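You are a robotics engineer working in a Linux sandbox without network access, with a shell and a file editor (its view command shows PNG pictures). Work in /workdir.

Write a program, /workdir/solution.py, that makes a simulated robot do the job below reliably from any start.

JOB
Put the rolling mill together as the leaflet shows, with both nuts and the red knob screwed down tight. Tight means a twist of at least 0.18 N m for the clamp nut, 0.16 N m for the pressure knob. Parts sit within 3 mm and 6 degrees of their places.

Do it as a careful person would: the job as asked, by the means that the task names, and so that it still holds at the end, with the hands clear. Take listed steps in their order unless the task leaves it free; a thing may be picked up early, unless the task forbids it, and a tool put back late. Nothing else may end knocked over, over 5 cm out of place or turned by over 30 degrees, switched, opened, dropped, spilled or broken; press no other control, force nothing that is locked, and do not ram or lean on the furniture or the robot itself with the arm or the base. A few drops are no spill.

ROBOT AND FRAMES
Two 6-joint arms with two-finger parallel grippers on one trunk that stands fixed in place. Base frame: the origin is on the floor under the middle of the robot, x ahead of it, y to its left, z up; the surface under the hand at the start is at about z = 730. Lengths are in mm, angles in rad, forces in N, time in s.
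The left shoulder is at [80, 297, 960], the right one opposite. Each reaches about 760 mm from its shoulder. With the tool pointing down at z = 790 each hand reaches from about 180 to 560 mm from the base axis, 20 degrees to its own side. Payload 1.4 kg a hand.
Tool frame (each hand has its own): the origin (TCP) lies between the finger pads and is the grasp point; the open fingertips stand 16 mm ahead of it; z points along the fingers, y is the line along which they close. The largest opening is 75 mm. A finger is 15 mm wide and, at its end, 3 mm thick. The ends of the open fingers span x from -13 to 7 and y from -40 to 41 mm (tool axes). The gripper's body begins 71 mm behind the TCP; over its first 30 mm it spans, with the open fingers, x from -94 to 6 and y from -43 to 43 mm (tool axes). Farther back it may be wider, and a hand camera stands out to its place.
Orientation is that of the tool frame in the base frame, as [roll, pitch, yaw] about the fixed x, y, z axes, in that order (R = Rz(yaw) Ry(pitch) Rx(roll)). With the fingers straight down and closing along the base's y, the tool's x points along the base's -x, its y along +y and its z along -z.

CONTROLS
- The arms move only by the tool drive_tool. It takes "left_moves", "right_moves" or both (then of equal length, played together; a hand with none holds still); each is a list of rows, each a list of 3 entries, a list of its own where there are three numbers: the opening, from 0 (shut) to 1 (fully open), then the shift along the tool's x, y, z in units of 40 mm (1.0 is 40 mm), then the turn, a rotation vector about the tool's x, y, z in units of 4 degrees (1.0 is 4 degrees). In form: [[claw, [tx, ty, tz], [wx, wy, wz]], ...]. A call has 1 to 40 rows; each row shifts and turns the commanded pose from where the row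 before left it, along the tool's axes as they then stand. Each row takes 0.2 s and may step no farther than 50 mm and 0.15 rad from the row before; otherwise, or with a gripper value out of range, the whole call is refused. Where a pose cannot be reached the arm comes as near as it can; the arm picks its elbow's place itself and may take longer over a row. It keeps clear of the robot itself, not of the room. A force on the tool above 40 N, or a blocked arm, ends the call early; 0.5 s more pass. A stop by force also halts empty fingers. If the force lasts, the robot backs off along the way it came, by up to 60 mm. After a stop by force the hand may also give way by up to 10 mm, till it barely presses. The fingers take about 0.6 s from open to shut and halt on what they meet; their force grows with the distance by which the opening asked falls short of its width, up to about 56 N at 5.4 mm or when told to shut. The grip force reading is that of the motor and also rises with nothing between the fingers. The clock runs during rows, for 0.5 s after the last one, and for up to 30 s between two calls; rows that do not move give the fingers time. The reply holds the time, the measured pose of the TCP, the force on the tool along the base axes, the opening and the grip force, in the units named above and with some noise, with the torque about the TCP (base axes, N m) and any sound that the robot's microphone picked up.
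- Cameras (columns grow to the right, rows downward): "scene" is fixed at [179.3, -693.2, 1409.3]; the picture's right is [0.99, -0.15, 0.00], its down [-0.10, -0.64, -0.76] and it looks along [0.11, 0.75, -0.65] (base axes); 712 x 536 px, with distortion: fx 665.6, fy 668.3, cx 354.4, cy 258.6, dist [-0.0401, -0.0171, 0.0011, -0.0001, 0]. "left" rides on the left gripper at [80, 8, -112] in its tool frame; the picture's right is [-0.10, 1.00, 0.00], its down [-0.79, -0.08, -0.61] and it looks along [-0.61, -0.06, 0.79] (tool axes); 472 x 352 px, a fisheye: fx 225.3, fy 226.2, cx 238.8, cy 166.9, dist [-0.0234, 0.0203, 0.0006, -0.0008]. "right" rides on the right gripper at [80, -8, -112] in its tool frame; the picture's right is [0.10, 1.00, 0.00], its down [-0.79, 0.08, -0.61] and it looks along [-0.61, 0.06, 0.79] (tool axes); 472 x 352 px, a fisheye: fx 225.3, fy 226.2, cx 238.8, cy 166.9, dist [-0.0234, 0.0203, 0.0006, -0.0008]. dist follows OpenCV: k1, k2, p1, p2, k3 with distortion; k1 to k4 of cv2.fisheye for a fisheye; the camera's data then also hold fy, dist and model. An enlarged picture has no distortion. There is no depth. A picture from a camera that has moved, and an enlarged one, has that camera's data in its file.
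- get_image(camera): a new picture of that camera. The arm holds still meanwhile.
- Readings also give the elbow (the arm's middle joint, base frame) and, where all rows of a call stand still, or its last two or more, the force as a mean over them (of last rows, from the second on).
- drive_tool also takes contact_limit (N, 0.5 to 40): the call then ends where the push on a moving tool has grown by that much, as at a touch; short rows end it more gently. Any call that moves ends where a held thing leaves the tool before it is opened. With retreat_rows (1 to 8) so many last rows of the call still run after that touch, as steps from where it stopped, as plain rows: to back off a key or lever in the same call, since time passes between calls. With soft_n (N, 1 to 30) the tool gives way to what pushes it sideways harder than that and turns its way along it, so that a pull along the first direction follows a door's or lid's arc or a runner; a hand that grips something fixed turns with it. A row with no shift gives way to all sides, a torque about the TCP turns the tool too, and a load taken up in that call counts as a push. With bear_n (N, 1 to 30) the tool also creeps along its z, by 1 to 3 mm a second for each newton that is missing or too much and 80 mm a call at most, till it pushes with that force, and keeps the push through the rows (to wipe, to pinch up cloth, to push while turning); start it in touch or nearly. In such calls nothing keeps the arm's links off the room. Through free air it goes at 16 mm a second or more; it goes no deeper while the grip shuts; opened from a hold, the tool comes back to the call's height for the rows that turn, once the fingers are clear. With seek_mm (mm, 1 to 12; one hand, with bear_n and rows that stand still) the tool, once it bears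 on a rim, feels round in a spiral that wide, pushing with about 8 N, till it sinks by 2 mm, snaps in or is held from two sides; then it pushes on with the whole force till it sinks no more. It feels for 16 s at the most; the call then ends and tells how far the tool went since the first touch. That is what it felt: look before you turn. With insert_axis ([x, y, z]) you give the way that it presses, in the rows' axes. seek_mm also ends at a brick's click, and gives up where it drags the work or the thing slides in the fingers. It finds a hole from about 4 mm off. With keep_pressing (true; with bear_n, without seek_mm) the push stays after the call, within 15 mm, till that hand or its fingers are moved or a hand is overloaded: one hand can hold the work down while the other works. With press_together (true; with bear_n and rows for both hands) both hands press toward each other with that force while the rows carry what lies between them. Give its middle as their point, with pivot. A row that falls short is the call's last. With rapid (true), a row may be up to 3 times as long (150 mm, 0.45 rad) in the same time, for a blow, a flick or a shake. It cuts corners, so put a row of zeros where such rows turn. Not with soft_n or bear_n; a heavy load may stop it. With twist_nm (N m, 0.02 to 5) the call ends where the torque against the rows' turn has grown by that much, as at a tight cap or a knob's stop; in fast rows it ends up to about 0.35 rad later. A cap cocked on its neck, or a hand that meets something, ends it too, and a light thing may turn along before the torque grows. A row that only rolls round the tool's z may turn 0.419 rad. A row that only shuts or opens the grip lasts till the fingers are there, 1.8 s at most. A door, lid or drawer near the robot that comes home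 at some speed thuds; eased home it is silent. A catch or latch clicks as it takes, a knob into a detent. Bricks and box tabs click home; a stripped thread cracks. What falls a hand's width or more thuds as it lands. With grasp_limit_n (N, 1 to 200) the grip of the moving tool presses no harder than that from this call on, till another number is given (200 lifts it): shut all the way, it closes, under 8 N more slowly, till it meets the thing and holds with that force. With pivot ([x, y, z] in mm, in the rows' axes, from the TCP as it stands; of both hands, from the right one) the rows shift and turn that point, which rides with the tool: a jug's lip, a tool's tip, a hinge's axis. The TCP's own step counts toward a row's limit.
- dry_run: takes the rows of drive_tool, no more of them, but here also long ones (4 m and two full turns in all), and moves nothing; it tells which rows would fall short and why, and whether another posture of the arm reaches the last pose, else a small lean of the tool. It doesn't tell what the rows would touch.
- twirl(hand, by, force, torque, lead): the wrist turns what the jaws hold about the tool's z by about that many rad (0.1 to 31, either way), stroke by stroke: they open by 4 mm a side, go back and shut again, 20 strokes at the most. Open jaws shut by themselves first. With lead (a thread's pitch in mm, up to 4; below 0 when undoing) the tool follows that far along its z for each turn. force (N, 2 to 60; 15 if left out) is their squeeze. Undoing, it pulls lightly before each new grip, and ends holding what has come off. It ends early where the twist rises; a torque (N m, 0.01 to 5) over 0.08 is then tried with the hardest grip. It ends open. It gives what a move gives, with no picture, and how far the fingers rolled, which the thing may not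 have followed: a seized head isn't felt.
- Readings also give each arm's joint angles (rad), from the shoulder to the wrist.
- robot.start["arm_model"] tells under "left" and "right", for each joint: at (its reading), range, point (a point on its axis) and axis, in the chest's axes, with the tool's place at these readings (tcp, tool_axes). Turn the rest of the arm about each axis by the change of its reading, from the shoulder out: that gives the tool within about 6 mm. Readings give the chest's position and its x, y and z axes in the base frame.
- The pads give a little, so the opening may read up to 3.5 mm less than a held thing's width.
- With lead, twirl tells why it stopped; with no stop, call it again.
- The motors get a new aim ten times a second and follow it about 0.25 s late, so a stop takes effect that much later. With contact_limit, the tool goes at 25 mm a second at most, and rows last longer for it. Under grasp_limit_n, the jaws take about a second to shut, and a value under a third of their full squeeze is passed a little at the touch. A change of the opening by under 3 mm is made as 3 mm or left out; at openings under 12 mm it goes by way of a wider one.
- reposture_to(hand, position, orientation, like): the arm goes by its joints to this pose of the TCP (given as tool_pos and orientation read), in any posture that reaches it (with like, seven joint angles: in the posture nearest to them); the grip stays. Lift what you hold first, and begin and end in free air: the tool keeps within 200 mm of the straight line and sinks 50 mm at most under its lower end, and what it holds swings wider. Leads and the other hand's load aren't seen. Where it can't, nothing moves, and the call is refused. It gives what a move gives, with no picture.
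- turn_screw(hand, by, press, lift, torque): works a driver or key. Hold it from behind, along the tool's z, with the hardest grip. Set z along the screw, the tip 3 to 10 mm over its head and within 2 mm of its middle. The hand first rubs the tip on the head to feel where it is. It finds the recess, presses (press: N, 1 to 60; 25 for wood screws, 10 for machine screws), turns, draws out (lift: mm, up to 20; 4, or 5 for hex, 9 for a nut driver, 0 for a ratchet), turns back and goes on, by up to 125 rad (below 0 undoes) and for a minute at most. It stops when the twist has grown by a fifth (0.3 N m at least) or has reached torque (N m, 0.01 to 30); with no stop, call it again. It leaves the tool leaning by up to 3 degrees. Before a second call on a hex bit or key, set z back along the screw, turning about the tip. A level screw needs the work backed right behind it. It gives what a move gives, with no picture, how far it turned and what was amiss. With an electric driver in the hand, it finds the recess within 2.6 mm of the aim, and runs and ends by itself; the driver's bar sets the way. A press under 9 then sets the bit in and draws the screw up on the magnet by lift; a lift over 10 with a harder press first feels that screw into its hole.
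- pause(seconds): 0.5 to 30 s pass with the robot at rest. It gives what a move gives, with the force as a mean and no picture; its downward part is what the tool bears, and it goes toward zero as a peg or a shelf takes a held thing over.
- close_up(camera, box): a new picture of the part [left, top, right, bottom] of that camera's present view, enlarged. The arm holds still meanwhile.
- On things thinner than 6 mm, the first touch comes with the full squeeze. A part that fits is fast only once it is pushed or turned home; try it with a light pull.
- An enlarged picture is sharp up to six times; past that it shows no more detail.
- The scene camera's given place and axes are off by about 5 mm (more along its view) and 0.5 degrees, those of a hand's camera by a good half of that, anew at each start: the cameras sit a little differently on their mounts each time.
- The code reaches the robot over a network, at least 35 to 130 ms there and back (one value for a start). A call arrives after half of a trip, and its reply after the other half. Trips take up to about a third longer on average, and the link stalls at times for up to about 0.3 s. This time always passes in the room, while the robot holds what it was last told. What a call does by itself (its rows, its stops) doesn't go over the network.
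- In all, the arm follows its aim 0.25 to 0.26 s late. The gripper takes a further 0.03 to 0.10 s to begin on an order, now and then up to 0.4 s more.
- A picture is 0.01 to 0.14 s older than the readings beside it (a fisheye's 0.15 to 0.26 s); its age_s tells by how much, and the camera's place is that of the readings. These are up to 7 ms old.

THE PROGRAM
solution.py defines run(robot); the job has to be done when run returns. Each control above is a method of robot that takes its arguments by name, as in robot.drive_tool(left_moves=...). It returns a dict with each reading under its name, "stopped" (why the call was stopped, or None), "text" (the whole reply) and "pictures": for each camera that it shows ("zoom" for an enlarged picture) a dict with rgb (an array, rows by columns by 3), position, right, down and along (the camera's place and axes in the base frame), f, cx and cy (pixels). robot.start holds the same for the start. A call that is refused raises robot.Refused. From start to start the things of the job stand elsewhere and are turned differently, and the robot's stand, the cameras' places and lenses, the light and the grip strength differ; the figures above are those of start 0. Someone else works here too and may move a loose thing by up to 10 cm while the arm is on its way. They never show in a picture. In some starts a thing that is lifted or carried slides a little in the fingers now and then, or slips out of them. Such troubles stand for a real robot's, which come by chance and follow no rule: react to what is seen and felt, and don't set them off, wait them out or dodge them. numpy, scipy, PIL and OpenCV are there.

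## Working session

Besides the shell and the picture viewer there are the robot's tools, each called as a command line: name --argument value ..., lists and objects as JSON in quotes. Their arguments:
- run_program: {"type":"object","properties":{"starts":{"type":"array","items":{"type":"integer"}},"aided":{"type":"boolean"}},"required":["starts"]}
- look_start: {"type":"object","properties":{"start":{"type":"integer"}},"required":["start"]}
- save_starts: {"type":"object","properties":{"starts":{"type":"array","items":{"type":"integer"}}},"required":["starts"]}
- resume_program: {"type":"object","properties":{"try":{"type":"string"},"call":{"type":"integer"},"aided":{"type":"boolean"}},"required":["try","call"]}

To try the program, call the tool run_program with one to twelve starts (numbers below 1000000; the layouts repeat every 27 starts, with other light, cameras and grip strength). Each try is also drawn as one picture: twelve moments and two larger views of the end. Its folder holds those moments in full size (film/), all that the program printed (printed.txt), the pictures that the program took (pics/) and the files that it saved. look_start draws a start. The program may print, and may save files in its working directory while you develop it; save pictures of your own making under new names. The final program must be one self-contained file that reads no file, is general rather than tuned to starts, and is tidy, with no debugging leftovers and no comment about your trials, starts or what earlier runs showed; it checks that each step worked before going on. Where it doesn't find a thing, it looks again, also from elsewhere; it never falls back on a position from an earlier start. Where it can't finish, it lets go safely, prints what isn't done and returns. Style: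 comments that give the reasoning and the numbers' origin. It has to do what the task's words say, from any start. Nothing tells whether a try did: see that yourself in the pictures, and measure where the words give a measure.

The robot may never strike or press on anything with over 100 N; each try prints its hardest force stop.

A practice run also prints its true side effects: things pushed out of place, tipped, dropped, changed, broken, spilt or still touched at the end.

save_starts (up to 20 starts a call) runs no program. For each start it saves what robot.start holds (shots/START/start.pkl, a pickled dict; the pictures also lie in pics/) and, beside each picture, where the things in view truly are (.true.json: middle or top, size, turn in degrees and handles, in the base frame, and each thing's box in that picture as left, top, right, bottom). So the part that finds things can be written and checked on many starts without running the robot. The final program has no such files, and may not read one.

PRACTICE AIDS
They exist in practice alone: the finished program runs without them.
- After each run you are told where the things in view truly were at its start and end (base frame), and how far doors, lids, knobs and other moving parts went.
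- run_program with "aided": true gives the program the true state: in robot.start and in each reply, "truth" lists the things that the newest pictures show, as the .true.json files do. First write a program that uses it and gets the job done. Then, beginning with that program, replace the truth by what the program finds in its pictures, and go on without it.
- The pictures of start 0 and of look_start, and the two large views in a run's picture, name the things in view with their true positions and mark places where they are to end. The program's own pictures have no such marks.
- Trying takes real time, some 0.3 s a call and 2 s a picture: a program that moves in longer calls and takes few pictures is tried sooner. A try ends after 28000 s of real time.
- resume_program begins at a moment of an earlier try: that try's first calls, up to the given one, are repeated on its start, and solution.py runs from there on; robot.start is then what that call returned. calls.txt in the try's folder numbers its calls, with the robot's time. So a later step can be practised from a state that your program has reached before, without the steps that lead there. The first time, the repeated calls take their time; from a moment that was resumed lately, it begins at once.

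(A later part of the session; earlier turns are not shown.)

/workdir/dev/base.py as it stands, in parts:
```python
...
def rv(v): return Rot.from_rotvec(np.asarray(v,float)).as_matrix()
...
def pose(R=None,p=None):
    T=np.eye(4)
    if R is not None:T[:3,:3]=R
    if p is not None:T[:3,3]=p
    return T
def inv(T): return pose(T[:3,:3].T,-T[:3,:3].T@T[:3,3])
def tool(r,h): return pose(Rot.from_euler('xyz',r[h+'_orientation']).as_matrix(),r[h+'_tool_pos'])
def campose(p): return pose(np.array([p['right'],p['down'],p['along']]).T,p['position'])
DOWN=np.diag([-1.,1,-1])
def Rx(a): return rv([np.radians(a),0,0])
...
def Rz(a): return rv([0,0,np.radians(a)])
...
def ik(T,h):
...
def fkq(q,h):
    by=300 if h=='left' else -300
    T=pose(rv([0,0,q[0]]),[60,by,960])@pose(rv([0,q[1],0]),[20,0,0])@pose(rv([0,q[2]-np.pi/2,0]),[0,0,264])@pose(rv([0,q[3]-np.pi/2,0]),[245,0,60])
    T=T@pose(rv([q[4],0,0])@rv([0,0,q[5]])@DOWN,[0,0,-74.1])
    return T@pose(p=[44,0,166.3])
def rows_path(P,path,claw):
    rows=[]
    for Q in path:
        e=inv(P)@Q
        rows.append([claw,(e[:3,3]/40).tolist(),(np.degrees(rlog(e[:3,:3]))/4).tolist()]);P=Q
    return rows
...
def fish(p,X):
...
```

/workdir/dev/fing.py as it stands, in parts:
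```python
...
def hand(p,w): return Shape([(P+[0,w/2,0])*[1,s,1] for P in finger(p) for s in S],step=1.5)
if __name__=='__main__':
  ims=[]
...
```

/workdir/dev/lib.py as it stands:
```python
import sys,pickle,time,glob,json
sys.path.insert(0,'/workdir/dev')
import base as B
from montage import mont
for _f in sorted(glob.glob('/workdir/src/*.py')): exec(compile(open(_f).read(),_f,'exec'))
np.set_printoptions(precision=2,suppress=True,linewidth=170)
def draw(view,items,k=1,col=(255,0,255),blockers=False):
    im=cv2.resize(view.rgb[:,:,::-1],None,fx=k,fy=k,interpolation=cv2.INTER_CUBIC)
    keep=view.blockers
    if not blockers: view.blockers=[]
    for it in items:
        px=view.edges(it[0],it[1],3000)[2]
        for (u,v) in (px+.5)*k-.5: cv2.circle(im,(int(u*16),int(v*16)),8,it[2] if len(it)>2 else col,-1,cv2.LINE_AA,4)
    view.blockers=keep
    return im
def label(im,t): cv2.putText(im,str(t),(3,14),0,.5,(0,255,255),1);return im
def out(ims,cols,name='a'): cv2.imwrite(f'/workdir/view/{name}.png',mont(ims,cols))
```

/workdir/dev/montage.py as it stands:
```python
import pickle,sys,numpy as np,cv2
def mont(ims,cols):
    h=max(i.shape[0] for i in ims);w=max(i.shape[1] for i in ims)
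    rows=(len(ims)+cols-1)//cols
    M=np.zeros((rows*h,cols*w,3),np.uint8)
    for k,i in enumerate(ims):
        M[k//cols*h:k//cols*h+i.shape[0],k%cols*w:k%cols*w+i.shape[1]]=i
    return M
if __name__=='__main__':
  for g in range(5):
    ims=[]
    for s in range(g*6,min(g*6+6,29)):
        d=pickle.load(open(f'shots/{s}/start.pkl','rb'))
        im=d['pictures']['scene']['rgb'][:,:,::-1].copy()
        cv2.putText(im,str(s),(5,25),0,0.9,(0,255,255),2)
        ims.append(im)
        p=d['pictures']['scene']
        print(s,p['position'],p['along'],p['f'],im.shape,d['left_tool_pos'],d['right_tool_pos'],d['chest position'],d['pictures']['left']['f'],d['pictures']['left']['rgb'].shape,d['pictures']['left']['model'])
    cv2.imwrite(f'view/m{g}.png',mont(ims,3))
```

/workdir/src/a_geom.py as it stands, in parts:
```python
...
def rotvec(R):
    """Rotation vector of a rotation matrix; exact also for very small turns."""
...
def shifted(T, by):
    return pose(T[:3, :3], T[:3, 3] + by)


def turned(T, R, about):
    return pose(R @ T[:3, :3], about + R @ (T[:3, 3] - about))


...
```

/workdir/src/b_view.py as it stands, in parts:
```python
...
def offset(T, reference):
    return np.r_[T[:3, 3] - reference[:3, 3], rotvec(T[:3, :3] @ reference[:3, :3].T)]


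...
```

```bash
cd /workdir && cat > solution.py <<'E'
import sys;sys.path.insert(0,'/workdir/dev')
from base import *
import traceback
np.set_printoptions(precision=1,suppress=True,linewidth=150)
L=np.array([7,19,-16,-14,-12,16])*1e-3
def run(robot):
  try:
    r=robot.start;h='left'
    S={'cmd':tool(r,h)}
    def play(qs,nd=None,**k):
        rows=[]
        for q in qs:
            row=rows_path(S['cmd'],[fkq(q,h)],1)[0]
            if nd: row=[1,np.round(row[1],nd).tolist(),np.round(row[2],nd).tolist()]
            S['cmd']=S['cmd']@pose(rv(np.radians(row[2])*4),np.array(row[1])*40);rows.append(row)
        r=robot.drive_tool(left_moves=rows,**k)
        if r['stopped']: print(r['stopped'])
        return r
    Q=ik(pose(DOWN,[380,260,920]),h)
    play(np.linspace(ik(S['cmd'],h),Q,11)[1:])
    print(robot.dry_run(left_moves=[[1,[0,0,0],[0,0,0]]])['text'])
    tri=np.r_[np.linspace(1.8,.7,32)*np.sin(np.arange(32)*np.pi/2),0,0]
    def ref(t):
        E=[ik(tool(play(Q+s*tri[:,None]*L,2),h),h)-Q for s in (1,-1)];print(t,np.mean(E,0)*1e3,'half diff',(E[0]-E[1])*500)
    ref('start');ref('again')
    alt=np.r_[1.7*np.where(np.arange(30)%2,-1,1),0]
    for k in range(3): play(Q+alt[:,None]*L,2)
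    ref('rounded2')
    for k in range(3): play(Q+alt[:,None]*L,3)
    ref('rounded3')
    for k in range(3): play(Q+alt[:,None]*L)
    ref('raw')
    for k in range(20): play(Q+np.array([[1.7*(-1)**k]])*L)
    ref('single rows')
    print(robot.dry_run(left_moves=[[1,[0,0,20],[0,0,0]]])['text'])
  except Exception: traceback.print_exc(file=sys.stdout)
E
```

```text
(no output)
```

run_program --starts '[1]' --aided true

```text
start 1: the program ran to its end; ended at 168 s after 44 calls; force stops 0; side effects: none; picture: runs/012_start1/film.png
truly, at the start (base frame, mm): short bearing block middle [382.0, 393.0, 748.0], turned -81.0 degrees; short bearing block middle [433.0, -41.0, 748.0], turned 95.0 degrees; tall bearing block middle [227.0, 33.0, 756.0], turned 89.0 degrees; tall bearing block middle [444.0, 196.0, 756.0], turned 58.0 degrees; plain roller middle [201.0, 277.0, 756.0], turned 73.0 degrees; dimpled roller middle [311.0, 296.0, 756.0], turned -90.0 degrees; pressure yoke middle [532.0, -322.0, 743.0], turned 31.0 degrees; bridge plate middle [316.0, -163.0, 752.0], turned -90.0 degrees; steel gear middle [590.0, -138.0, 747.0], turned -64.0 degrees; steel gear middle [297.0, -53.0, 756.0], turned 52.0 degrees; gear guard middle [401.0, -218.0, 789.0], turned -90.0 degrees; hand wheel middle [518.0, -6.0, 745.0], turned -180.0 degrees; feed rest middle [232.0, 113.0, 770.0], turned 65.0 degrees; clamp nut middle [434.0, 138.0, 746.0], turned 42.0 degrees; clamp nut middle [530.0, 241.0, 737.0], turned 178.0 degrees; pressure knob middle [432.0, -103.0, 752.0], turned 75.0 degrees
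truly, at the end (base frame, mm): short bearing block middle [382.0, 393.0, 748.0], turned -81.0 degrees; short bearing block middle [433.0, -41.0, 748.0], turned 95.0 degrees; tall bearing block middle [227.0, 33.0, 756.0], turned 89.0 degrees; tall bearing block middle [444.0, 196.0, 756.0], turned 58.0 degrees; plain roller middle [201.0, 277.0, 756.0], turned 73.0 degrees; dimpled roller middle [311.0, 296.0, 756.0], turned -90.0 degrees; pressure yoke middle [532.0, -322.0, 743.0], turned 31.0 degrees; bridge plate middle [316.0, -163.0, 752.0], turned -90.0 degrees; steel gear middle [590.0, -138.0, 747.0], turned -64.0 degrees; steel gear middle [297.0, -53.0, 756.0], turned 52.0 degrees; gear guard middle [401.0, -218.0, 789.0], turned -90.0 degrees; hand wheel middle [518.0, -6.0, 745.0], turned -180.0 degrees; feed rest middle [232.0, 113.0, 770.0], turned 65.0 degrees; clamp nut middle [434.0, 138.0, 746.0], turned 42.0 degrees; clamp nut middle [530.0, 241.0, 737.0], turned 178.0 degrees; pressure knob middle [432.0, -103.0, 752.0], turned 75.0 degrees
every row is in reach
start [-1.1  2.1  2.8  1.3  0.9 -0.4] half diff [-1.6 -1.3  0.6 -0.3  0.1 -0.5]
again [ 0.3  4.3 -2.5  2.7 -1.  -0.9] half diff [-0.9  0.1  1.  -0.5  1.  -0.1]
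rounded2 [-0.4  3.8  0.4  0.2 -1.6 -0.2] half diff [ 0.4  0.4 -0.7 -0.3 -0.4 -0.4]
rounded3 [ 4.   3.7 -1.1  2.   0.6 -4.5] half diff [-1.  -0.4  2.3 -1.3  0.4 -0. ]
raw [  8.9  -6.3  14.7  -0.3  -0.2 -10. ] half diff [ 0.3  0.6  2.2  0.2 -0.3 -0.8]
single rows [ 11.4 -10.4  19.   -1.4   0.9 -12.4] half diff [ 0.7  0.5 -1.5  1.   0.  -0.1]
left hand would fall short: row 1 (row 1: joint 2 at its end (1 is at the shoulder); short by 248.0 mm and 0.0 rad; no clear posture reaches the last pose from here)
```

```bash
cd /workdir
cat > solution.py <<'E'
import sys;sys.path.insert(0,'/workdir/dev')
from base import *
import traceback
np.set_printoptions(precision=1,suppress=True,linewidth=150)
L=np.array([7,19,-16,-14,-12,16])*1e-3
H=('left','right')
def run(robot):
  try:
    r=robot.start
    cmd={h:tool(r,h) for h in H}
    def play(qs,**k):
        rows={}
        for h in H:
            rows[h+'_moves']=[]
            for q in qs[h]:
                row=rows_path(cmd[h],[fkq(q,h)],1)[0];row=[1,np.round(row[1],2).tolist(),np.round(row[2],2).tolist()]
                cmd[h]=cmd[h]@pose(rv(np.radians(row[2])*4),np.array(row[1])*40);rows[h+'_moves'].append(row)
        r=robot.drive_tool(**rows,**k)
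        if r['stopped']: print(r['stopped'])
        return {h:ik(tool(r,h),h) for h in H}
    def to(q,n): return {h:np.linspace(ik(cmd[h],h),q[h],n+1)[1:] for h in H}
    T={'left':pose(DOWN,[400,260,935]),'right':pose(Rx(20)@Rz(-70)@DOWN,[400,-200,935])}
    Q={h:ik(T[h],h) for h in H};Q2={h:ik(pose(p=[0,0,-10])@T[h],h) for h in H}
    play(to(Q,20))
    def err(q,Q,h): return np.r_[(q[h]-Q[h])*1e3,fkq(q[h],h)[:3,3]-fkq(Q[h],h)[:3,3]]
    rng=np.random.default_rng(0);alt=lambda n,k=1:np.where(np.arange(n)//k%2,-1,1);tri=lambda n:np.sin((np.arange(n)+1)*np.pi/2)
    E=[]
    for k in range(6):
        s=(-1)**k*np.sign(L);q=play({h:Q[h]+np.linspace(-.06,0,8)[:,None]*s for h in H} if k==0 and 0 else {h:np.vstack([Q[h]-.03*s,Q[h]-.06*s,Q[h]+np.linspace(-.06,0,8)[:,None]*s]) for h in H})
        E.append([-(q[h]-Q[h])*s*1e3 for h in H])
    print('lag',np.mean(E,0))
    prof={'tri1.8-.7x32':np.linspace(1.8,.7,32)*tri(32),'tri1.8-.8x16':np.linspace(1.8,.8,16)*tri(16),'tri1.6-.9x12':np.linspace(1.6,.9,12)*tri(12),
      'alt2.4-1x12':np.linspace(2.4,1,12)*alt(12),'alt2.4-.8x24':np.linspace(2.4,.8,24)*alt(24)}
    def settle(p):
        off=rng.uniform(-.04,.04,6);a=to({h:Q[h]+off for h in H},2)
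        return play({h:np.vstack([a[h],Q[h]+off,Q[h]+off/2,Q[h]+np.r_[0,p,0][:,None]*L]) for h in H})
    for name,p in prof.items():
        E=np.array([[err(q,Q,h) for h in H] for q in [settle(p) for k in range(6)]])
        print(f'{name:13s}','mean',E.mean(0)[1],'sd',np.sqrt(E.var(0,ddof=1).mean(0)))
    s=np.linspace(0,1,11)[1:,None];fade=np.r_[np.ones(10),.9,.8,.7,0][:,None];s2=np.r_[s,np.ones((4,1))]
    down={'plain':lambda h,d:Q[h]+s*d,'ff':lambda h,d:Q[h]+s*d+abs(L)*np.clip(d/.004,-1,1),'ff fast':lambda h,d:Q[h]+s[4::5]*d+abs(L)*np.clip(d/.004,-1,1),
      'alt1.5':lambda h,d:Q[h]+s2*d+1.5*alt(14)[:,None]*L*fade,'tri1.3':lambda h,d:Q[h]+s2*d+1.3*tri(14)[:,None]*L*fade}
    for name,f in down.items():
        E=[]
        for k in range(5):
            q0=settle(prof['tri1.8-.8x16']);q=play({h:f(h,Q2[h]-Q[h]) for h in H});E.append([err(q,Q2,h)-err(q0,Q,h) for h in H])
        E=np.array(E);print(f'{name:13s}','mean',E.mean(0)[:,6:].ravel(),'sd',np.sqrt(E.var(0,ddof=1).mean(0)))
  except Exception: traceback.print_exc(file=sys.stdout)
E
```

```text
(no output)
```

run_program --starts '[1,4,6]' --aided true

```text
start 1: the program ran to its end; ended at 377 s after 87 calls; force stops 0; side effects: none; picture: runs/013_start1/film.png
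truly, at the start (base frame, mm): short bearing block middle [382.0, 393.0, 748.0], turned -81.0 degrees; short bearing block middle [433.0, -41.0, 748.0], turned 95.0 degrees; tall bearing block middle [227.0, 33.0, 756.0], turned 89.0 degrees; tall bearing block middle [444.0, 196.0, 756.0], turned 58.0 degrees; plain roller middle [201.0, 277.0, 756.0], turned 73.0 degrees; dimpled roller middle [311.0, 296.0, 756.0], turned -90.0 degrees; pressure yoke middle [532.0, -322.0, 743.0], turned 31.0 degrees; bridge plate middle [316.0, -163.0, 752.0], turned -90.0 degrees; steel gear middle [590.0, -138.0, 747.0], turned -64.0 degrees; steel gear middle [297.0, -53.0, 756.0], turned 52.0 degrees; gear guard middle [401.0, -218.0, 789.0], turned -90.0 degrees; hand wheel middle [518.0, -6.0, 745.0], turned -180.0 degrees; feed rest middle [232.0, 113.0, 770.0], turned 65.0 degrees; clamp nut middle [434.0, 138.0, 746.0], turned 42.0 degrees; clamp nut middle [530.0, 241.0, 737.0], turned 178.0 degrees; pressure knob middle [432.0, -103.0, 752.0], turned 75.0 degrees
truly, at the end (base frame, mm): short bearing block middle [382.0, 393.0, 748.0], turned -81.0 degrees; short bearing block middle [433.0, -41.0, 748.0], turned 95.0 degrees; tall bearing block middle [227.0, 33.0, 756.0], turned 89.0 degrees; tall bearing block middle [444.0, 196.0, 756.0], turned 58.0 degrees; plain roller middle [201.0, 277.0, 756.0], turned 73.0 degrees; dimpled roller middle [311.0, 296.0, 756.0], turned -90.0 degrees; pressure yoke middle [532.0, -322.0, 743.0], turned 31.0 degrees; bridge plate middle [316.0, -163.0, 752.0], turned -90.0 degrees; steel gear middle [590.0, -138.0, 747.0], turned -64.0 degrees; steel gear middle [297.0, -53.0, 756.0], turned 52.0 degrees; gear guard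 middle [401.0, -218.0, 789.0], turned -90.0 degrees; hand wheel middle [518.0, -6.0, 745.0], turned -180.0 degrees; feed rest middle [232.0, 113.0, 770.0], turned 65.0 degrees; clamp nut middle [434.0, 138.0, 746.0], turned 42.0 degrees; clamp nut middle [530.0, 241.0, 737.0], turned 178.0 degrees; pressure knob middle [432.0, -103.0, 752.0], turned 75.0 degrees
lag [[ 7.  23.7 17.8 11.9 13.5 13.2]
 [ 6.6 21.2 15.7 12.1 14.7 11. ]]
tri1.8-.7x32  mean [-0.3  2.7  5.3 -0.4 -0.2 -0.1 -1.4 -0.2 -2.1] sd [1.2 2.4 2.  1.8 0.7 0.8 0.6 0.4 0.9]
tri1.8-.8x16  mean [-1.1  3.8  4.4 -0.4  0.1  0.4 -1.1 -0.4 -2.2] sd [1.6 2.4 3.5 2.9 1.7 1.8 0.7 0.5 1.1]
tri1.6-.9x12  mean [ 0.5  9.   4.1  0.1  0.   0.1 -1.5  0.1 -3.8] sd [1.1 1.6 2.7 1.8 2.  0.7 0.6 0.5 0.5]
alt2.4-1x12   mean [ 1.   6.3  3.3 -3.2  0.1 -0.8 -0.5  0.4 -2.8] sd [2.  2.3 3.4 1.6 2.8 1.6 0.8 1.  0.9]
alt2.4-.8x24  mean [ 1.2  8.4  3.4 -0.6 -2.1 -0.8 -1.1  0.1 -3.7] sd [1.4 4.1 3.2 2.8 2.4 1.7 0.8 0.7 1.5]
plain         mean [ 1.1 -0.1  5.2  2.4  0.1  6.8] sd [1.  1.  4.5 3.4 0.7 1.3 0.7 0.4 1.2]
ff            mean [ 0.2 -0.2  0.1  0.7 -0.1  1.6] sd [1.3 2.9 4.  3.9 0.7 1.  0.9 0.4 0.5]
ff fast       mean [-1.2  0.2  0.5 -0.1 -0.1  2.2] sd [1.3 1.4 6.9 4.2 0.6 1.5 1.1 0.4 1.4]
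alt1.5        mean [0.2 0.1 2.4 2.9 0.1 5.9] sd [1.7 1.2 4.7 3.4 0.9 1.2 1.1 0.5 0.9]
tri1.3        mean [-0.7  0.   1.9  0.8  0.3  4. ] sd [1.5 1.3 5.6 4.5 0.9 2.5 0.9 0.5 1.2]

start 4: the program ran to its end; ended at 382 s after 87 calls; force stops 0; side effects: none; picture: runs/013_start4/film.png
truly, at the start (base frame, mm): short bearing block middle [292.0, 419.0, 745.0], turned -49.0 degrees; short bearing block middle [295.0, 348.0, 748.0], turned -112.0 degrees; tall bearing block middle [532.0, 58.0, 747.0], turned -93.0 degrees; tall bearing block middle [317.0, 203.0, 756.0], turned 123.0 degrees; plain roller middle [200.0, 125.0, 756.0], turned 83.0 degrees; dimpled roller middle [274.0, 511.0, 747.0], turned 41.0 degrees; pressure yoke middle [225.0, -81.0, 752.0], turned -89.0 degrees; bridge plate middle [316.0, -163.0, 752.0], turned -90.0 degrees; steel gear middle [396.0, -331.0, 747.0], turned 108.0 degrees; steel gear middle [308.0, -40.0, 756.0], turned 75.0 degrees; gear guard middle [505.0, -3.0, 789.0], turned 151.0 degrees; hand wheel middle [528.0, 376.0, 741.0], turned -180.0 degrees; feed rest middle [463.0, 263.0, 770.0], turned 170.0 degrees; clamp nut middle [230.0, -212.0, 746.0], turned 33.0 degrees; clamp nut middle [472.0, -172.0, 746.0], turned -139.0 degrees; pressure knob middle [447.0, 69.0, 752.0], turned 18.0 degrees
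truly, at the end (base frame, mm): short bearing block middle [292.0, 419.0, 745.0], turned -49.0 degrees; short bearing block middle [295.0, 348.0, 748.0], turned -112.0 degrees; tall bearing block middle [532.0, 58.0, 747.0], turned -93.0 degrees; tall bearing block middle [317.0, 203.0, 756.0], turned 123.0 degrees; plain roller middle [200.0, 125.0, 756.0], turned 83.0 degrees; dimpled roller middle [274.0, 511.0, 747.0], turned 41.0 degrees; pressure yoke middle [225.0, -81.0, 752.0], turned -89.0 degrees; bridge plate middle [316.0, -163.0, 752.0], turned -90.0 degrees; steel gear middle [396.0, -331.0, 747.0], turned 108.0 degrees; steel gear middle [308.0, -40.0, 756.0], turned 75.0 degrees; gear guard middle [505.0, -3.0, 789.0], turned 151.0 degrees; hand wheel middle [528.0, 376.0, 741.0], turned -180.0 degrees; feed rest middle [463.0, 263.0, 770.0], turned 170.0 degrees; clamp nut middle [230.0, -212.0, 746.0], turned 33.0 degrees; clamp nut middle [472.0, -172.0, 746.0], turned -139.0 degrees; pressure knob middle [447.0, 69.0, 752.0], turned 18.0 degrees
lag [[ 5.5 22.4 17.7 10.9 13.4 11.3]
 [ 7.2 20.2 14.6 12.9 17.2 14. ]]
tri1.8-.7x32  mean [ 0.5  1.3  0.6  0.9 -0.3 -1.2 -0.4  0.1 -0.6] sd [1.3 1.8 1.9 1.3 1.1 1.5 0.4 0.5 0.4]
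tri1.8-.8x16  mean [-0.1  4.2  3.1  0.9 -1.9 -1.  -1.1 -0.3 -2.2] sd [1.6 2.4 2.1 1.9 1.6 1.  0.5 0.5 0.7]
tri1.6-.9x12  mean [-0.3  8.1  1.8  1.1 -0.8 -0.9 -0.9 -0.2 -3. ] sd [2.1 1.4 2.9 1.9 3.9 1.8 0.6 0.9 0.6]
alt2.4-1x12   mean [ 0.9  6.3  0.9 -0.9 -0.2  0.4 -0.3  0.3 -2.2] sd [1.7 2.7 5.  3.1 3.1 2.  1.2 0.8 1.4]
alt2.4-.8x24  mean [ 2.   6.2  2.1  1.  -1.2  0.1 -1.2  0.5 -2.6] sd [2.  3.4 4.  2.2 2.2 1.9 0.8 0.8 1.4]
plain         mean [ 1.8 -0.4  6.   2.3  0.1  7.2] sd [1.  1.2 4.6 3.9 0.8 1.1 0.8 0.4 1.1]
ff            mean [ 1.2 -0.3  1.5  1.   0.   1.8] sd [1.2 3.5 5.4 4.  0.8 0.9 0.9 0.4 1.2]
ff fast       mean [-1.   0.3  0.3 -0.8  0.2  1.1] sd [0.8 1.2 6.5 3.  1.  0.9 1.5 0.3 1.3]
alt1.5        mean [ 2.8 -0.1  4.8  1.2  0.2  4.6] sd [1.  1.2 4.8 3.4 1.1 2.  1.  0.4 0.9]
tri1.3        mean [ 1.8 -0.1  3.7  0.7  0.5  3.6] sd [1.1 0.9 4.4 2.6 0.7 2.4 1.1 0.5 0.7]

start 6: the program ran to its end; ended at 383 s after 87 calls; force stops 0; side effects: none; picture: runs/013_start6/film.png
truly, at the start (base frame, mm): short bearing block middle [386.0, 417.0, 748.0], turned -90.0 degrees; short bearing block middle [519.0, 391.0, 745.0], turned -79.0 degrees; tall bearing block middle [501.0, 516.0, 747.0], turned 127.0 degrees; tall bearing block middle [240.0, 284.0, 756.0], turned -138.0 degrees; plain roller middle [210.0, 135.0, 756.0], turned 89.0 degrees; dimpled roller middle [282.0, 429.0, 756.0], turned -79.0 degrees; pressure yoke middle [234.0, -207.0, 752.0], turned -3.0 degrees; bridge plate middle [316.0, -113.0, 752.0], turned -90.0 degrees; steel gear middle [223.0, -83.0, 756.0], turned -105.0 degrees; steel gear middle [198.0, -34.0, 756.0], turned -127.0 degrees; gear guard middle [486.0, 114.0, 789.0], turned 72.0 degrees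; hand wheel middle [444.0, 431.0, 749.0], turned 0.0 degrees; feed rest middle [493.0, 253.0, 770.0], turned -10.0 degrees; clamp nut middle [499.0, -5.0, 746.0], turned -73.0 degrees; clamp nut middle [460.0, -255.0, 737.0], turned -128.0 degrees; pressure knob middle [391.0, -21.0, 754.0], turned -153.0 degrees
truly, at the end (base frame, mm): short bearing block middle [386.0, 417.0, 748.0], turned -90.0 degrees; short bearing block middle [519.0, 391.0, 745.0], turned -79.0 degrees; tall bearing block middle [501.0, 516.0, 747.0], turned 127.0 degrees; tall bearing block middle [240.0, 284.0, 756.0], turned -138.0 degrees; plain roller middle [210.0, 135.0, 756.0], turned 89.0 degrees; dimpled roller middle [282.0, 429.0, 756.0], turned -79.0 degrees; pressure yoke middle [234.0, -207.0, 752.0], turned -3.0 degrees; bridge plate middle [316.0, -113.0, 752.0], turned -90.0 degrees; steel gear middle [223.0, -83.0, 756.0], turned -105.0 degrees; steel gear middle [198.0, -34.0, 756.0], turned -127.0 degrees; gear guard middle [486.0, 114.0, 789.0], turned 72.0 degrees; hand wheel middle [444.0, 431.0, 749.0], turned 0.0 degrees; feed rest middle [493.0, 253.0, 770.0], turned -10.0 degrees; clamp nut middle [499.0, -5.0, 746.0], turned -73.0 degrees; clamp nut middle [460.0, -255.0, 737.0], turned -128.0 degrees; pressure knob middle [391.0, -21.0, 754.0], turned -153.0 degrees
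lag [[ 6.4 22.7 18.5 12.7 15.2 13. ]
 [ 8.3 20.5 16.4 11.2 17.4 13.3]]
tri1.8-.7x32  mean [ 0.3  4.8  1.5 -0.2  0.1  0.8 -0.6  0.1 -1.9] sd [1.  1.6 1.7 0.9 1.2 0.8 0.5 0.4 0.4]
tri1.8-.8x16  mean [-0.2  3.6  1.3  0.9 -2.9  1.7 -0.7 -0.5 -1.7] sd [1.1 4.4 2.5 1.7 2.8 1.3 0.6 0.4 1.3]
tri1.6-.9x12  mean [ 0.6  9.1  1.7  1.8 -1.4  1.2 -1.2 -0.  -3.4] sd [1.6 2.1 2.9 1.  2.5 1.  0.9 0.6 0.6]
alt2.4-1x12   mean [ 2.3  7.6 -0.8 -1.3 -2.2  0.6  0.   0.4 -2.5] sd [2.3 4.1 2.8 1.6 2.4 1.5 0.4 1.  1.3]
alt2.4-.8x24  mean [ 2.  10.3 -0.3  1.2 -2.1  1.1 -0.7  0.3 -3.4] sd [1.5 2.7 1.9 2.4 3.3 1.2 0.6 0.5 1.1]
plain         mean [ 1.6 -0.3  5.5  2.2  0.   6.7] sd [0.9 0.8 3.6 3.3 0.9 0.7 0.4 0.3 0.8]
ff            mean [ 0.6  0.1  1.   1.2 -0.3  1.2] sd [1.1 2.2 2.4 2.9 1.2 1.5 0.8 0.3 0.9]
ff fast       mean [-0.7  0.1  1.6 -0.3 -0.1  1.8] sd [1.2 2.  4.2 2.5 1.  1.1 0.7 0.4 0.7]
alt1.5        mean [ 0.9 -0.1  3.6  1.1  0.1  4.5] sd [1.5 0.9 2.7 2.7 1.1 0.9 0.6 0.5 0.5]
tri1.3        mean [-0.2  0.2  2.5  0.4  0.3  2.9] sd [1.1 2.2 3.8 1.7 1.1 0.9 1.  0.3 0.8]
```

```bash
cd /workdir && cat runs/013*/printed.txt
```

```text
lag [[ 7.  23.7 17.8 11.9 13.5 13.2]
 [ 6.6 21.2 15.7 12.1 14.7 11. ]]
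tri1.8-.7x32  mean [-0.3  2.7  5.3 -0.4 -0.2 -0.1 -1.4 -0.2 -2.1] sd [1.2 2.4 2.  1.8 0.7 0.8 0.6 0.4 0.9]
tri1.8-.8x16  mean [-1.1  3.8  4.4 -0.4  0.1  0.4 -1.1 -0.4 -2.2] sd [1.6 2.4 3.5 2.9 1.7 1.8 0.7 0.5 1.1]
tri1.6-.9x12  mean [ 0.5  9.   4.1  0.1  0.   0.1 -1.5  0.1 -3.8] sd [1.1 1.6 2.7 1.8 2.  0.7 0.6 0.5 0.5]
alt2.4-1x12   mean [ 1.   6.3  3.3 -3.2  0.1 -0.8 -0.5  0.4 -2.8] sd [2.  2.3 3.4 1.6 2.8 1.6 0.8 1.  0.9]
alt2.4-.8x24  mean [ 1.2  8.4  3.4 -0.6 -2.1 -0.8 -1.1  0.1 -3.7] sd [1.4 4.1 3.2 2.8 2.4 1.7 0.8 0.7 1.5]
plain         mean [ 1.1 -0.1  5.2  2.4  0.1  6.8] sd [1.  1.  4.5 3.4 0.7 1.3 0.7 0.4 1.2]
ff            mean [ 0.2 -0.2  0.1  0.7 -0.1  1.6] sd [1.3 2.9 4.  3.9 0.7 1.  0.9 0.4 0.5]
ff fast       mean [-1.2  0.2  0.5 -0.1 -0.1  2.2] sd [1.3 1.4 6.9 4.2 0.6 1.5 1.1 0.4 1.4]
alt1.5        mean [0.2 0.1 2.4 2.9 0.1 5.9] sd [1.7 1.2 4.7 3.4 0.9 1.2 1.1 0.5 0.9]
tri1.3        mean [-0.7  0.   1.9  0.8  0.3  4. ] sd [1.5 1.3 5.6 4.5 0.9 2.5 0.9 0.5 1.2]
lag [[ 5.5 22.4 17.7 10.9 13.4 11.3]
 [ 7.2 20.2 14.6 12.9 17.2 14. ]]
tri1.8-.7x32  mean [ 0.5  1.3  0.6  0.9 -0.3 -1.2 -0.4  0.1 -0.6] sd [1.3 1.8 1.9 1.3 1.1 1.5 0.4 0.5 0.4]
tri1.8-.8x16  mean [-0.1  4.2  3.1  0.9 -1.9 -1.  -1.1 -0.3 -2.2] sd [1.6 2.4 2.1 1.9 1.6 1.  0.5 0.5 0.7]
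tri1.6-.9x12  mean [-0.3  8.1  1.8  1.1 -0.8 -0.9 -0.9 -0.2 -3. ] sd [2.1 1.4 2.9 1.9 3.9 1.8 0.6 0.9 0.6]
alt2.4-1x12   mean [ 0.9  6.3  0.9 -0.9 -0.2  0.4 -0.3  0.3 -2.2] sd [1.7 2.7 5.  3.1 3.1 2.  1.2 0.8 1.4]
alt2.4-.8x24  mean [ 2.   6.2  2.1  1.  -1.2  0.1 -1.2  0.5 -2.6] sd [2.  3.4 4.  2.2 2.2 1.9 0.8 0.8 1.4]
plain         mean [ 1.8 -0.4  6.   2.3  0.1  7.2] sd [1.  1.2 4.6 3.9 0.8 1.1 0.8 0.4 1.1]
ff            mean [ 1.2 -0.3  1.5  1.   0.   1.8] sd [1.2 3.5 5.4 4.  0.8 0.9 0.9 0.4 1.2]
ff fast       mean [-1.   0.3  0.3 -0.8  0.2  1.1] sd [0.8 1.2 6.5 3.  1.  0.9 1.5 0.3 1.3]
alt1.5        mean [ 2.8 -0.1  4.8  1.2  0.2  4.6] sd [1.  1.2 4.8 3.4 1.1 2.  1.  0.4 0.9]
tri1.3        mean [ 1.8 -0.1  3.7  0.7  0.5  3.6] sd [1.1 0.9 4.4 2.6 0.7 2.4 1.1 0.5 0.7]
lag [[ 6.4 22.7 18.5 12.7 15.2 13. ]
 [ 8.3 20.5 16.4 11.2 17.4 13.3]]
tri1.8-.7x32  mean [ 0.3  4.8  1.5 -0.2  0.1  0.8 -0.6  0.1 -1.9] sd [1.  1.6 1.7 0.9 1.2 0.8 0.5 0.4 0.4]
tri1.8-.8x16  mean [-0.2  3.6  1.3  0.9 -2.9  1.7 -0.7 -0.5 -1.7] sd [1.1 4.4 2.5 1.7 2.8 1.3 0.6 0.4 1.3]
tri1.6-.9x12  mean [ 0.6  9.1  1.7  1.8 -1.4  1.2 -1.2 -0.  -3.4] sd [1.6 2.1 2.9 1.  2.5 1.  0.9 0.6 0.6]
alt2.4-1x12   mean [ 2.3  7.6 -0.8 -1.3 -2.2  0.6  0.   0.4 -2.5] sd [2.3 4.1 2.8 1.6 2.4 1.5 0.4 1.  1.3]
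alt2.4-.8x24  mean [ 2.  10.3 -0.3  1.2 -2.1  1.1 -0.7  0.3 -3.4] sd [1.5 2.7 1.9 2.4 3.3 1.2 0.6 0.5 1.1]
plain         mean [ 1.6 -0.3  5.5  2.2  0.   6.7] sd [0.9 0.8 3.6 3.3 0.9 0.7 0.4 0.3 0.8]
ff            mean [ 0.6  0.1  1.   1.2 -0.3  1.2] sd [1.1 2.2 2.4 2.9 1.2 1.5 0.8 0.3 0.9]
ff fast       mean [-0.7  0.1  1.6 -0.3 -0.1  1.8] sd [1.2 2.  4.2 2.5 1.  1.1 0.7 0.4 0.7]
alt1.5        mean [ 0.9 -0.1  3.6  1.1  0.1  4.5] sd [1.5 0.9 2.7 2.7 1.1 0.9 0.6 0.5 0.5]
tri1.3        mean [-0.2  0.2  2.5  0.4  0.3  2.9] sd [1.1 2.2 3.8 1.7 1.1 0.9 1.  0.3 0.8]
```

```bash
cd /workdir
cd dev && python - <<'E'
from lib import *
log,fr,cal,F=pickle.load(open('/workdir/runs/008_start23/log.pkl','rb'))
z=log[0]['hand'];print({k:v for k,v in z.items() if k!='rgb'})
st=pickle.load(open('/workdir/shots/23/start.pkl','rb'));p=st['pictures']['right'];print({k:v for k,v in p.items() if k!='rgb'})
K=np.array([[p['f'],0,p['cx']],[0,p['fy'],p['cy']],[0,0,1]])
c=cv2.fisheye.undistortPoints(np.array([[[140,110],[340,110],[140,310],[340,310],[240,210]]],float),K,np.array(p['dist']))[0]
print(c*z['f']+[z['cx'],z['cy']])
R={}
for s in range(27):
    t=[]
    for cam in('scene','left','right'): 
        j=json.load(open(f'/workdir/shots/{s}/pics/000_{cam}.true.json'));t+=j if isinstance(j,list) else j['things']
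    F=np.array([x for x in t if x['name']=='bridge plate'][0]['centre'])+[35,247,0]
    for x in t: R.setdefault(x['name'],[]).append(np.r_[np.array(x['centre'])-F,x['centre'][:2]])
for k,v in R.items(): v=np.array(v);print(f'{k:22s}',v.min(0).round(),v.max(0).round())
print(t[0])
for s in (0,1,2):
    st=pickle.load(open(f'/workdir/shots/{s}/start.pkl','rb'));d=inv(B.tool(st,'left'))@B.campose(st['pictures']['left']);print(d[:3,3],np.degrees(rotvec(d[:3,:3])),st['left_tool_pos'],st['right_tool_pos'],st['pictures']['left']['f'])
E
```

```text
{'position': array([ 225.4, -335.6, 1012.3]), 'right': array([-0.09,  1.  ,  0.  ]), 'down': array([0.8 , 0.07, 0.6 ]), 'along': array([ 0.6 ,  0.06, -0.8 ]), 'f': 416.9, 'cx': 232.5, 'cy': 125.2, 'age_s': 0.182}
{'position': array([ 211.8, -171.6, 1111.6]), 'right': array([-0.1 ,  0.99,  0.01]), 'down': array([0.79, 0.08, 0.61]), 'along': array([ 0.6 ,  0.07, -0.79]), 'f': 225.3, 'cx': 238.8, 'cy': 166.9, 'fy': 226.2, 'dist': array([-0.02,  0.02,  0.  , -0.  ]), 'model': 'fisheye', 'age_s': 0.213}
[[ 31.2    9.73]
 [439.47   9.3 ]
 [ -0.09 460.75]
 [471.79 462.22]
 [234.75 205.68]]
short bearing block    [-168. -161.  -13.  183.  -88.] [206. 413.  -4. 657. 532.]
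tall bearing block     [-186.  -51.  -10.  215.  -22.] [230. 429.   4. 671. 563.]
plain roller           [-151.    1.   -5.  200.   45.] [151. 381.   4. 558. 527.]
dimpled roller         [-152.  -80.   -5.  201.   50.] [173. 427.   4. 574. 554.]
pressure yoke          [-162. -426.   -9.  225. -377.] [ 181. -100.    0.  532.    6.]
bridge plate           [ -35. -247.    0.  316. -313.] [ -35. -247.    0.  466.  -63.]
steel gear             [-171. -415.  -15.  198. -415.] [239. 153.   4. 673. 287.]
gear guard             [-130. -410.   -8.  221. -379.] [234.  24.  37. 735. 208.]
hand wheel             [-163.  -90.  -12.  240.  -86.] [226. 419.   0. 694. 486.]
feed rest              [-146. -146.    9.  232. -162.] [201. 414.  18. 633. 523.]
clamp nut              [-168. -416.  -15.  230. -466.] [225. 157.  -5. 697. 241.]
pressure knob          [-139. -437.   -9.  281. -403.] [202. -15.   2. 682.  69.]
{'name': 'short bearing block', 'centre': [386.0, 317.0, 748.0], 'size': [24.0, 36.0, 19.0], 'yaw': -90.0, 'tilt': 0, 'foot_top_z': [739.0, 758.0], 'box': [169, 278, 191, 307]}
[  78.89    9.22 -111.99] [-28.37 -31.44  91.71] [295.4, 262.5, 975.7] [268.7, -38.6, 999.0] 225.3
[  78.83    8.97 -112.16] [-28.5  -31.32  91.88] [340.5, 202.9, 976.6] [317.2, -101.2, 977.2] 225.3
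[  79.28    8.97 -111.71] [-28.54 -31.47  91.74] [298.0, 259.9, 1032.0] [293.8, -407.0, 973.6] 225.3
```

```bash
cd /workdir/dev && export OMP_NUM_THREADS=1 OPENBLAS_NUM_THREADS=1 && python cal2.py 2>&1 | grep -v "^ *\[\|array" | cut -c1-200
```

```text
23 left o rms [0.79 0.99 1.73 0.28 0.21 0.47]
23 left og rms [0.81 0.96 1.68 0.27 0.2  0.47]
23 left ogs rms [0.81 0.98 1.67 0.26 0.19 0.47]
23 left ogsd rms [0.85 0.82 1.64 0.19 0.13 0.27]
23 left ogsdq rms [0.75 0.82 1.6  0.19 0.12 0.26]
   o [ -2.56   1.68   3.41  13.97  45.99 -14.6 ] g [ 0.    0.14 -1.19 14.53 -9.14  0.  ] 
   s [ 0.    1.68  3.41 25.16 -1.55  0.  ] d [-1.5  -0.41  1.99 -0.65 -2.73 -6.02] 
   q [  1.11   1.61  -2.85   7.97 -10.    -2.02] mount [-0.37  3.44  4.44 -2.37 -0.84  4.46] F [-8.74  5.69  0.16]
23 right o rms [1.13 1.13 1.63 0.24 0.31 0.36]
23 right og rms [1.19 1.14 1.57 0.23 0.29 0.37]
23 right ogs rms [1.19 1.14 1.57 0.23 0.28 0.37]
23 right ogsd rms [0.99 0.94 1.53 0.17 0.24 0.2 ]
23 right ogsdq rms [0.86 0.98 1.49 0.17 0.24 0.19]
   o [-13.41 -11.57   2.79 -17.1   25.5   39.6 ] g [ 0.    2.01 -0.75 -1.83 22.96 -0.  ] 
   s [ -0.   -11.57   2.78 -16.88  -2.67  -0.  ] d [-1.77  0.28 -0.66 -3.27 -2.79 -6.71] 
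   q [  7.86 -11.36   0.57  -6.53   5.23   0.58] mount [-1.48  2.97  2.61 -1.7  -1.34  4.22] F [ 9.81 -0.1  -0.02]
1 left o rms [1.29 1.04 2.09 0.23 0.41 0.42]
1 left og rms [1.4  0.93 2.05 0.24 0.35 0.42]
1 left ogs rms [1.41 0.95 2.02 0.24 0.34 0.42]
1 left ogsd rms [1.45 0.8  1.94 0.21 0.32 0.25]
1 left ogsdq rms [1.37 0.81 1.95 0.2  0.31 0.25]
   o [  3.44 -24.35  11.15  15.29   4.85 -68.31] g [-0.    6.09 -3.39  6.92 11.37  0.  ] 
   s [ -0.   -24.35  11.15   2.18   0.01  -0.  ] d [-3.09  2.33  3.14  1.03 -3.54 -4.65] 
   q [  3.59 -41.12  -0.97  -4.57  16.81  -1.85] mount [-1.12  2.84  4.03 -0.95 -0.1  -0.52] F [-3.48  2.59  0.19]
1 right o rms [1.11 1.09 1.27 0.2  0.24 0.37]
1 right og rms [1.1  1.08 1.2  0.18 0.2  0.37]
1 right ogs rms [1.1  1.07 1.2  0.18 0.2  0.36]
1 right ogsd rms [0.91 0.9  1.21 0.16 0.17 0.17]
1 right ogsdq rms [0.88 0.93 1.17 0.16 0.17 0.17]
   o [-4.64  2.69  6.06  3.82 -0.8  26.07] g [  0.    -1.01  -0.43   9.95 -16.22  -0.  ] 
   s [  0.     2.67   6.06 -13.16   3.95   0.  ] d [-2.04 -0.25  0.31 -1.31 -1.29 -6.09] 
   q [ 4.49  4.57 -5.02 -3.83 -1.8   0.28] mount [ 0.68  0.74 -0.97  1.75 -1.92 -0.67] F [ 0.59 -1.45 -0.08]
```

```bash
cd /workdir/dev && export OMP_NUM_THREADS=1 OPENBLAS_NUM_THREADS=1 && cat > cal3.py <<'E'
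from lib import *
from scipy.optimize import least_squares
res=pickle.load(open('cal.pkl','rb'))
def fk(q,h,g):
    by=300 if h=='left' else -300
    T=pose(rot([g[0]*1e-3,g[1]*1e-3,0]),[60,by,960+g[2]])@pose(rot([0,0,q[0]]))@pose(rot([g[3]*1e-3,q[1],0]),[20+g[4],g[5],0])@pose(rot([0,q[2]-np.pi/2,0]),[0,0,264+g[6]])@pose(rot([0,q[3]-np.pi/2,0]),[245+g[7],0,60])
    return T@pose(rot([q[4],0,0])@rot([0,0,q[5]])@B.DOWN,[0,0,-74.1-g[8]])@pose(p=[44,0,166.3])
for s in res:
  for h in ('left','right'):
    R=[r for r in res[s] if r['h']==h and r['m'][0]>.5]
    CAM=inv(R[0]['M'])@R[0]['Cr']
    for r in R: r['q']=B.ik(r['Cr']@inv(CAM),h);r['dir']=np.sign(r['qc']-r['q0'])
    for use in ('od','odf','odg','odfgF'):
        def f(x,raw=False):
            e=[]
            for r in R:
                C=fk(r['q']+(x[:6]+x[6:12]*r['dir'])*1e-3,h,x[22:31]*('g' in use))@CAM@pose(rot(x[12:15]*1e-3),x[15:18]);Ct=r['C'].copy()
                Fp=np.array([451,34,790] if s==23 else [351,84,790]);Ct[:3,3]+=('f' in use)*x[21]*1e-3*Ct[:3,2]*((Ct[:3,3]-Fp)@Ct[:3,2])
                Ct=shifted(turned(Ct,rot(x[31:34]*1e-3*('F' in use)),Fp),x[18:21])
                e.append(offset(C,Ct)*[1,1,1,300,300,300])
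            if raw:return np.array(e)
            return np.r_[np.ravel(e),x[:12]/50,x[12:15]/6,x[15:18]/3,x[18:21]/[10,10,10],x[21]/20,x[22:]/10]
        x=least_squares(f,np.zeros(34)).x;e=f(x,1)
        print(s,h,f'{use:6s}','rms',e.std(0)*[1,1,1,.19,.19,.19],'f %.1f'%x[21],'F',x[18:21],*([x[22:]] if 'F' in use else []))
    if h=='left': print(e[:,2])
E
python cal3.py
```

```text
23 left od     rms [0.78 0.81 1.68 0.2  0.16 0.27] f 0.0 F [-9.13  6.37  5.27]
23 left odf    rms [0.81 0.82 1.65 0.2  0.16 0.27] f 6.1 F [-8.96  6.25  4.82]
23 left odg    rms [0.74 0.74 1.04 0.21 0.15 0.22] f -0.0 F [-12.2    3.8    4.09]
23 left odfgF  rms [0.75 0.76 1.01 0.22 0.15 0.22] f 5.9 F [-11.63   3.09   4.56] [ 7.07 -3.11 -4.56 -2.01  0.21 -0.78  2.98 -0.06  1.17 -6.37  2.97  1.99]
[ 0.82 -0.44  0.97 -2.33 -1.2   1.21  0.19 -0.21  0.28  1.87 -1.98 -0.29 -0.9   0.97 -0.2  -0.53 -1.16  0.6  -0.03 -1.26  0.57  1.53  1.31  0.15  0.88 -0.41 -0.09 -0.26]
23 right od     rms [0.95 0.89 1.55 0.17 0.24 0.2 ] f 0.0 F [11.33  0.48 -2.46]
23 right odf    rms [0.94 0.89 1.55 0.17 0.24 0.2 ] f -1.7 F [11.27  0.42 -2.23]
23 right odg    rms [0.8  0.86 0.87 0.18 0.25 0.19] f 0.0 F [11.5   3.37 -2.17]
23 right odfgF  rms [0.8  0.86 0.86 0.18 0.24 0.19] f 1.3 F [10.12  5.1  -2.22] [-5.77 -4.25  2.22  1.5  -2.68 -0.28  1.19  2.69  2.64  5.64  5.13  1.66]
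1 left od     rms [1.24 0.84 2.01 0.23 0.37 0.26] f 0.0 F [-3.24  2.53  3.82]
1 left odf    rms [1.24 0.84 2.01 0.23 0.37 0.26] f -0.6 F [-3.25  2.55  3.82]
1 left odg    rms [1.1  0.78 1.34 0.2  0.31 0.2 ] f -0.0 F [-6.47  0.41  2.83]
1 left odfgF  rms [1.1  0.79 1.33 0.2  0.31 0.2 ] f 1.8 F [-7.46  0.13  2.09] [ 4.08 -9.12 -2.08  0.76 -0.84 -0.16  3.    0.53  2.29 -3.65  8.48  1.52]
[ 1.5   0.71  2.35 -0.16  0.53  0.62 -0.38 -0.81 -2.28  0.7   0.9  -0.83 -0.68  0.15 -1.16  0.68 -0.37  0.9  -1.87 -0.38 -2.89  2.07 -1.98 -0.38  1.1   1.48 -1.98  2.28
  0.33 -0.11]
1 right od     rms [0.9  0.93 1.24 0.17 0.18 0.18] f 0.0 F [ 1.43 -0.9  -0.47]
1 right odf    rms [0.88 0.94 1.25 0.17 0.18 0.18] f -2.6 F [ 1.37 -1.03 -0.04]
1 right odg    rms [0.8  0.9  1.11 0.17 0.17 0.17] f 0.0 F [ 0.92  0.91 -0.17]
1 right odfgF  rms [0.8  0.9  1.12 0.17 0.17 0.17] f -1.2 F [ 0.29  1.16 -0.2 ] [-2.37 -3.32  0.2  -2.1   2.41  0.27 -0.18 -1.26 -1.35  2.25  3.31 -0.12]
```

```bash
cd /workdir/dev && cat > rect.py <<'E'
from lib import *
def truth(s):
    t={}
    for cam in('scene','left','right'):
        j=json.load(open(f'/workdir/shots/{s}/pics/000_{cam}.true.json'))
        for x in (j if isinstance(j,list) else j['things']): t[(x['name'],tuple(x['centre']))]=x
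    return list(t.values())
if __name__=='__main__':
  ims=[]
  for s in map(int,sys.argv[1:]):
    st=pickle.load(open(f'/workdir/shots/{s}/start.pkl','rb'));p=st['pictures']['scene']
    F=np.array([x for x in truth(s) if x['name']=='bridge plate'][0]['centre'])+[35,247,-22]
    xs,ys=np.arange(600,-350,-2.),np.arange(800,-800,-2.)
    G=np.stack(np.meshgrid(xs,ys,indexing='ij'),-1);P=np.c_[G.reshape(-1,2),np.zeros(G.size//2)]+F
    uv=B.fish(p,P).reshape(G.shape).astype(np.float32);im=cv2.remap(p['rgb'][:,:,::-1],uv[...,0],uv[...,1],1)
    for x in range(-300,600,100): cv2.line(im,(0,(600-x)//2),(12,(600-x)//2),(0,255,255));cv2.putText(im,str(x),(14,(600-x)//2+4),0,.35,(0,255,255))
    for y in range(-700,800,100): cv2.line(im,((800-y)//2,0),((800-y)//2,12),(0,255,255));cv2.putText(im,str(y),((800-y)//2-12,22),0,.35,(0,255,255))
    cv2.putText(im,f'{s} {np.round(p["position"]-F)}',(300,465),0,.5,(0,255,255));ims.append(im)
  out(ims,2)
E
python - <<'E'
import pickle
print([(s,[round(x) for x in pickle.load(open(f'/workdir/shots/{s}/start.pkl','rb'))['pictures']['scene']['position']]) for s in range(29)])
E
```

```text
[(0, [179, -693, 1409]), (1, [113, -164, 1850]), (2, [41, -481, 1743]), (3, [204, 267, 1865]), (4, [10, 13, 1477]), (5, [90, -237, 2182]), (6, [74, 467, 2139]), (7, [188, 233, 1882]), (8, [124, -523, 1644]), (9, [206, 155, 1829]), (10, [78, 390, 2123]), (11, [40, 50, 2121]), (12, [259, 223, 1829]), (13, [-61, 328, 2143]), (14, [189, -629, 1682]), (15, [436, -410, 1556]), (16, [269, 38, 1860]), (17, [138, -934, 1597]), (18, [238, -3, 1815]), (19, [-16, -375, 1679]), (20, [152, -700, 1417]), (21, [-112, -939, 1597]), (22, [108, -698, 1944]), (23, [88, -850, 1178]), (24, [253, 87, 1885]), (25, [-22, 92, 2190]), (26, [23, 113, 1802]), (27, [163, -796, 1170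]), (28, [-26, -128, 1817])]
```

```bash
cd /workdir/dev && python rect.py 5 6 11 14 18 25
```

```text
(no output)
```

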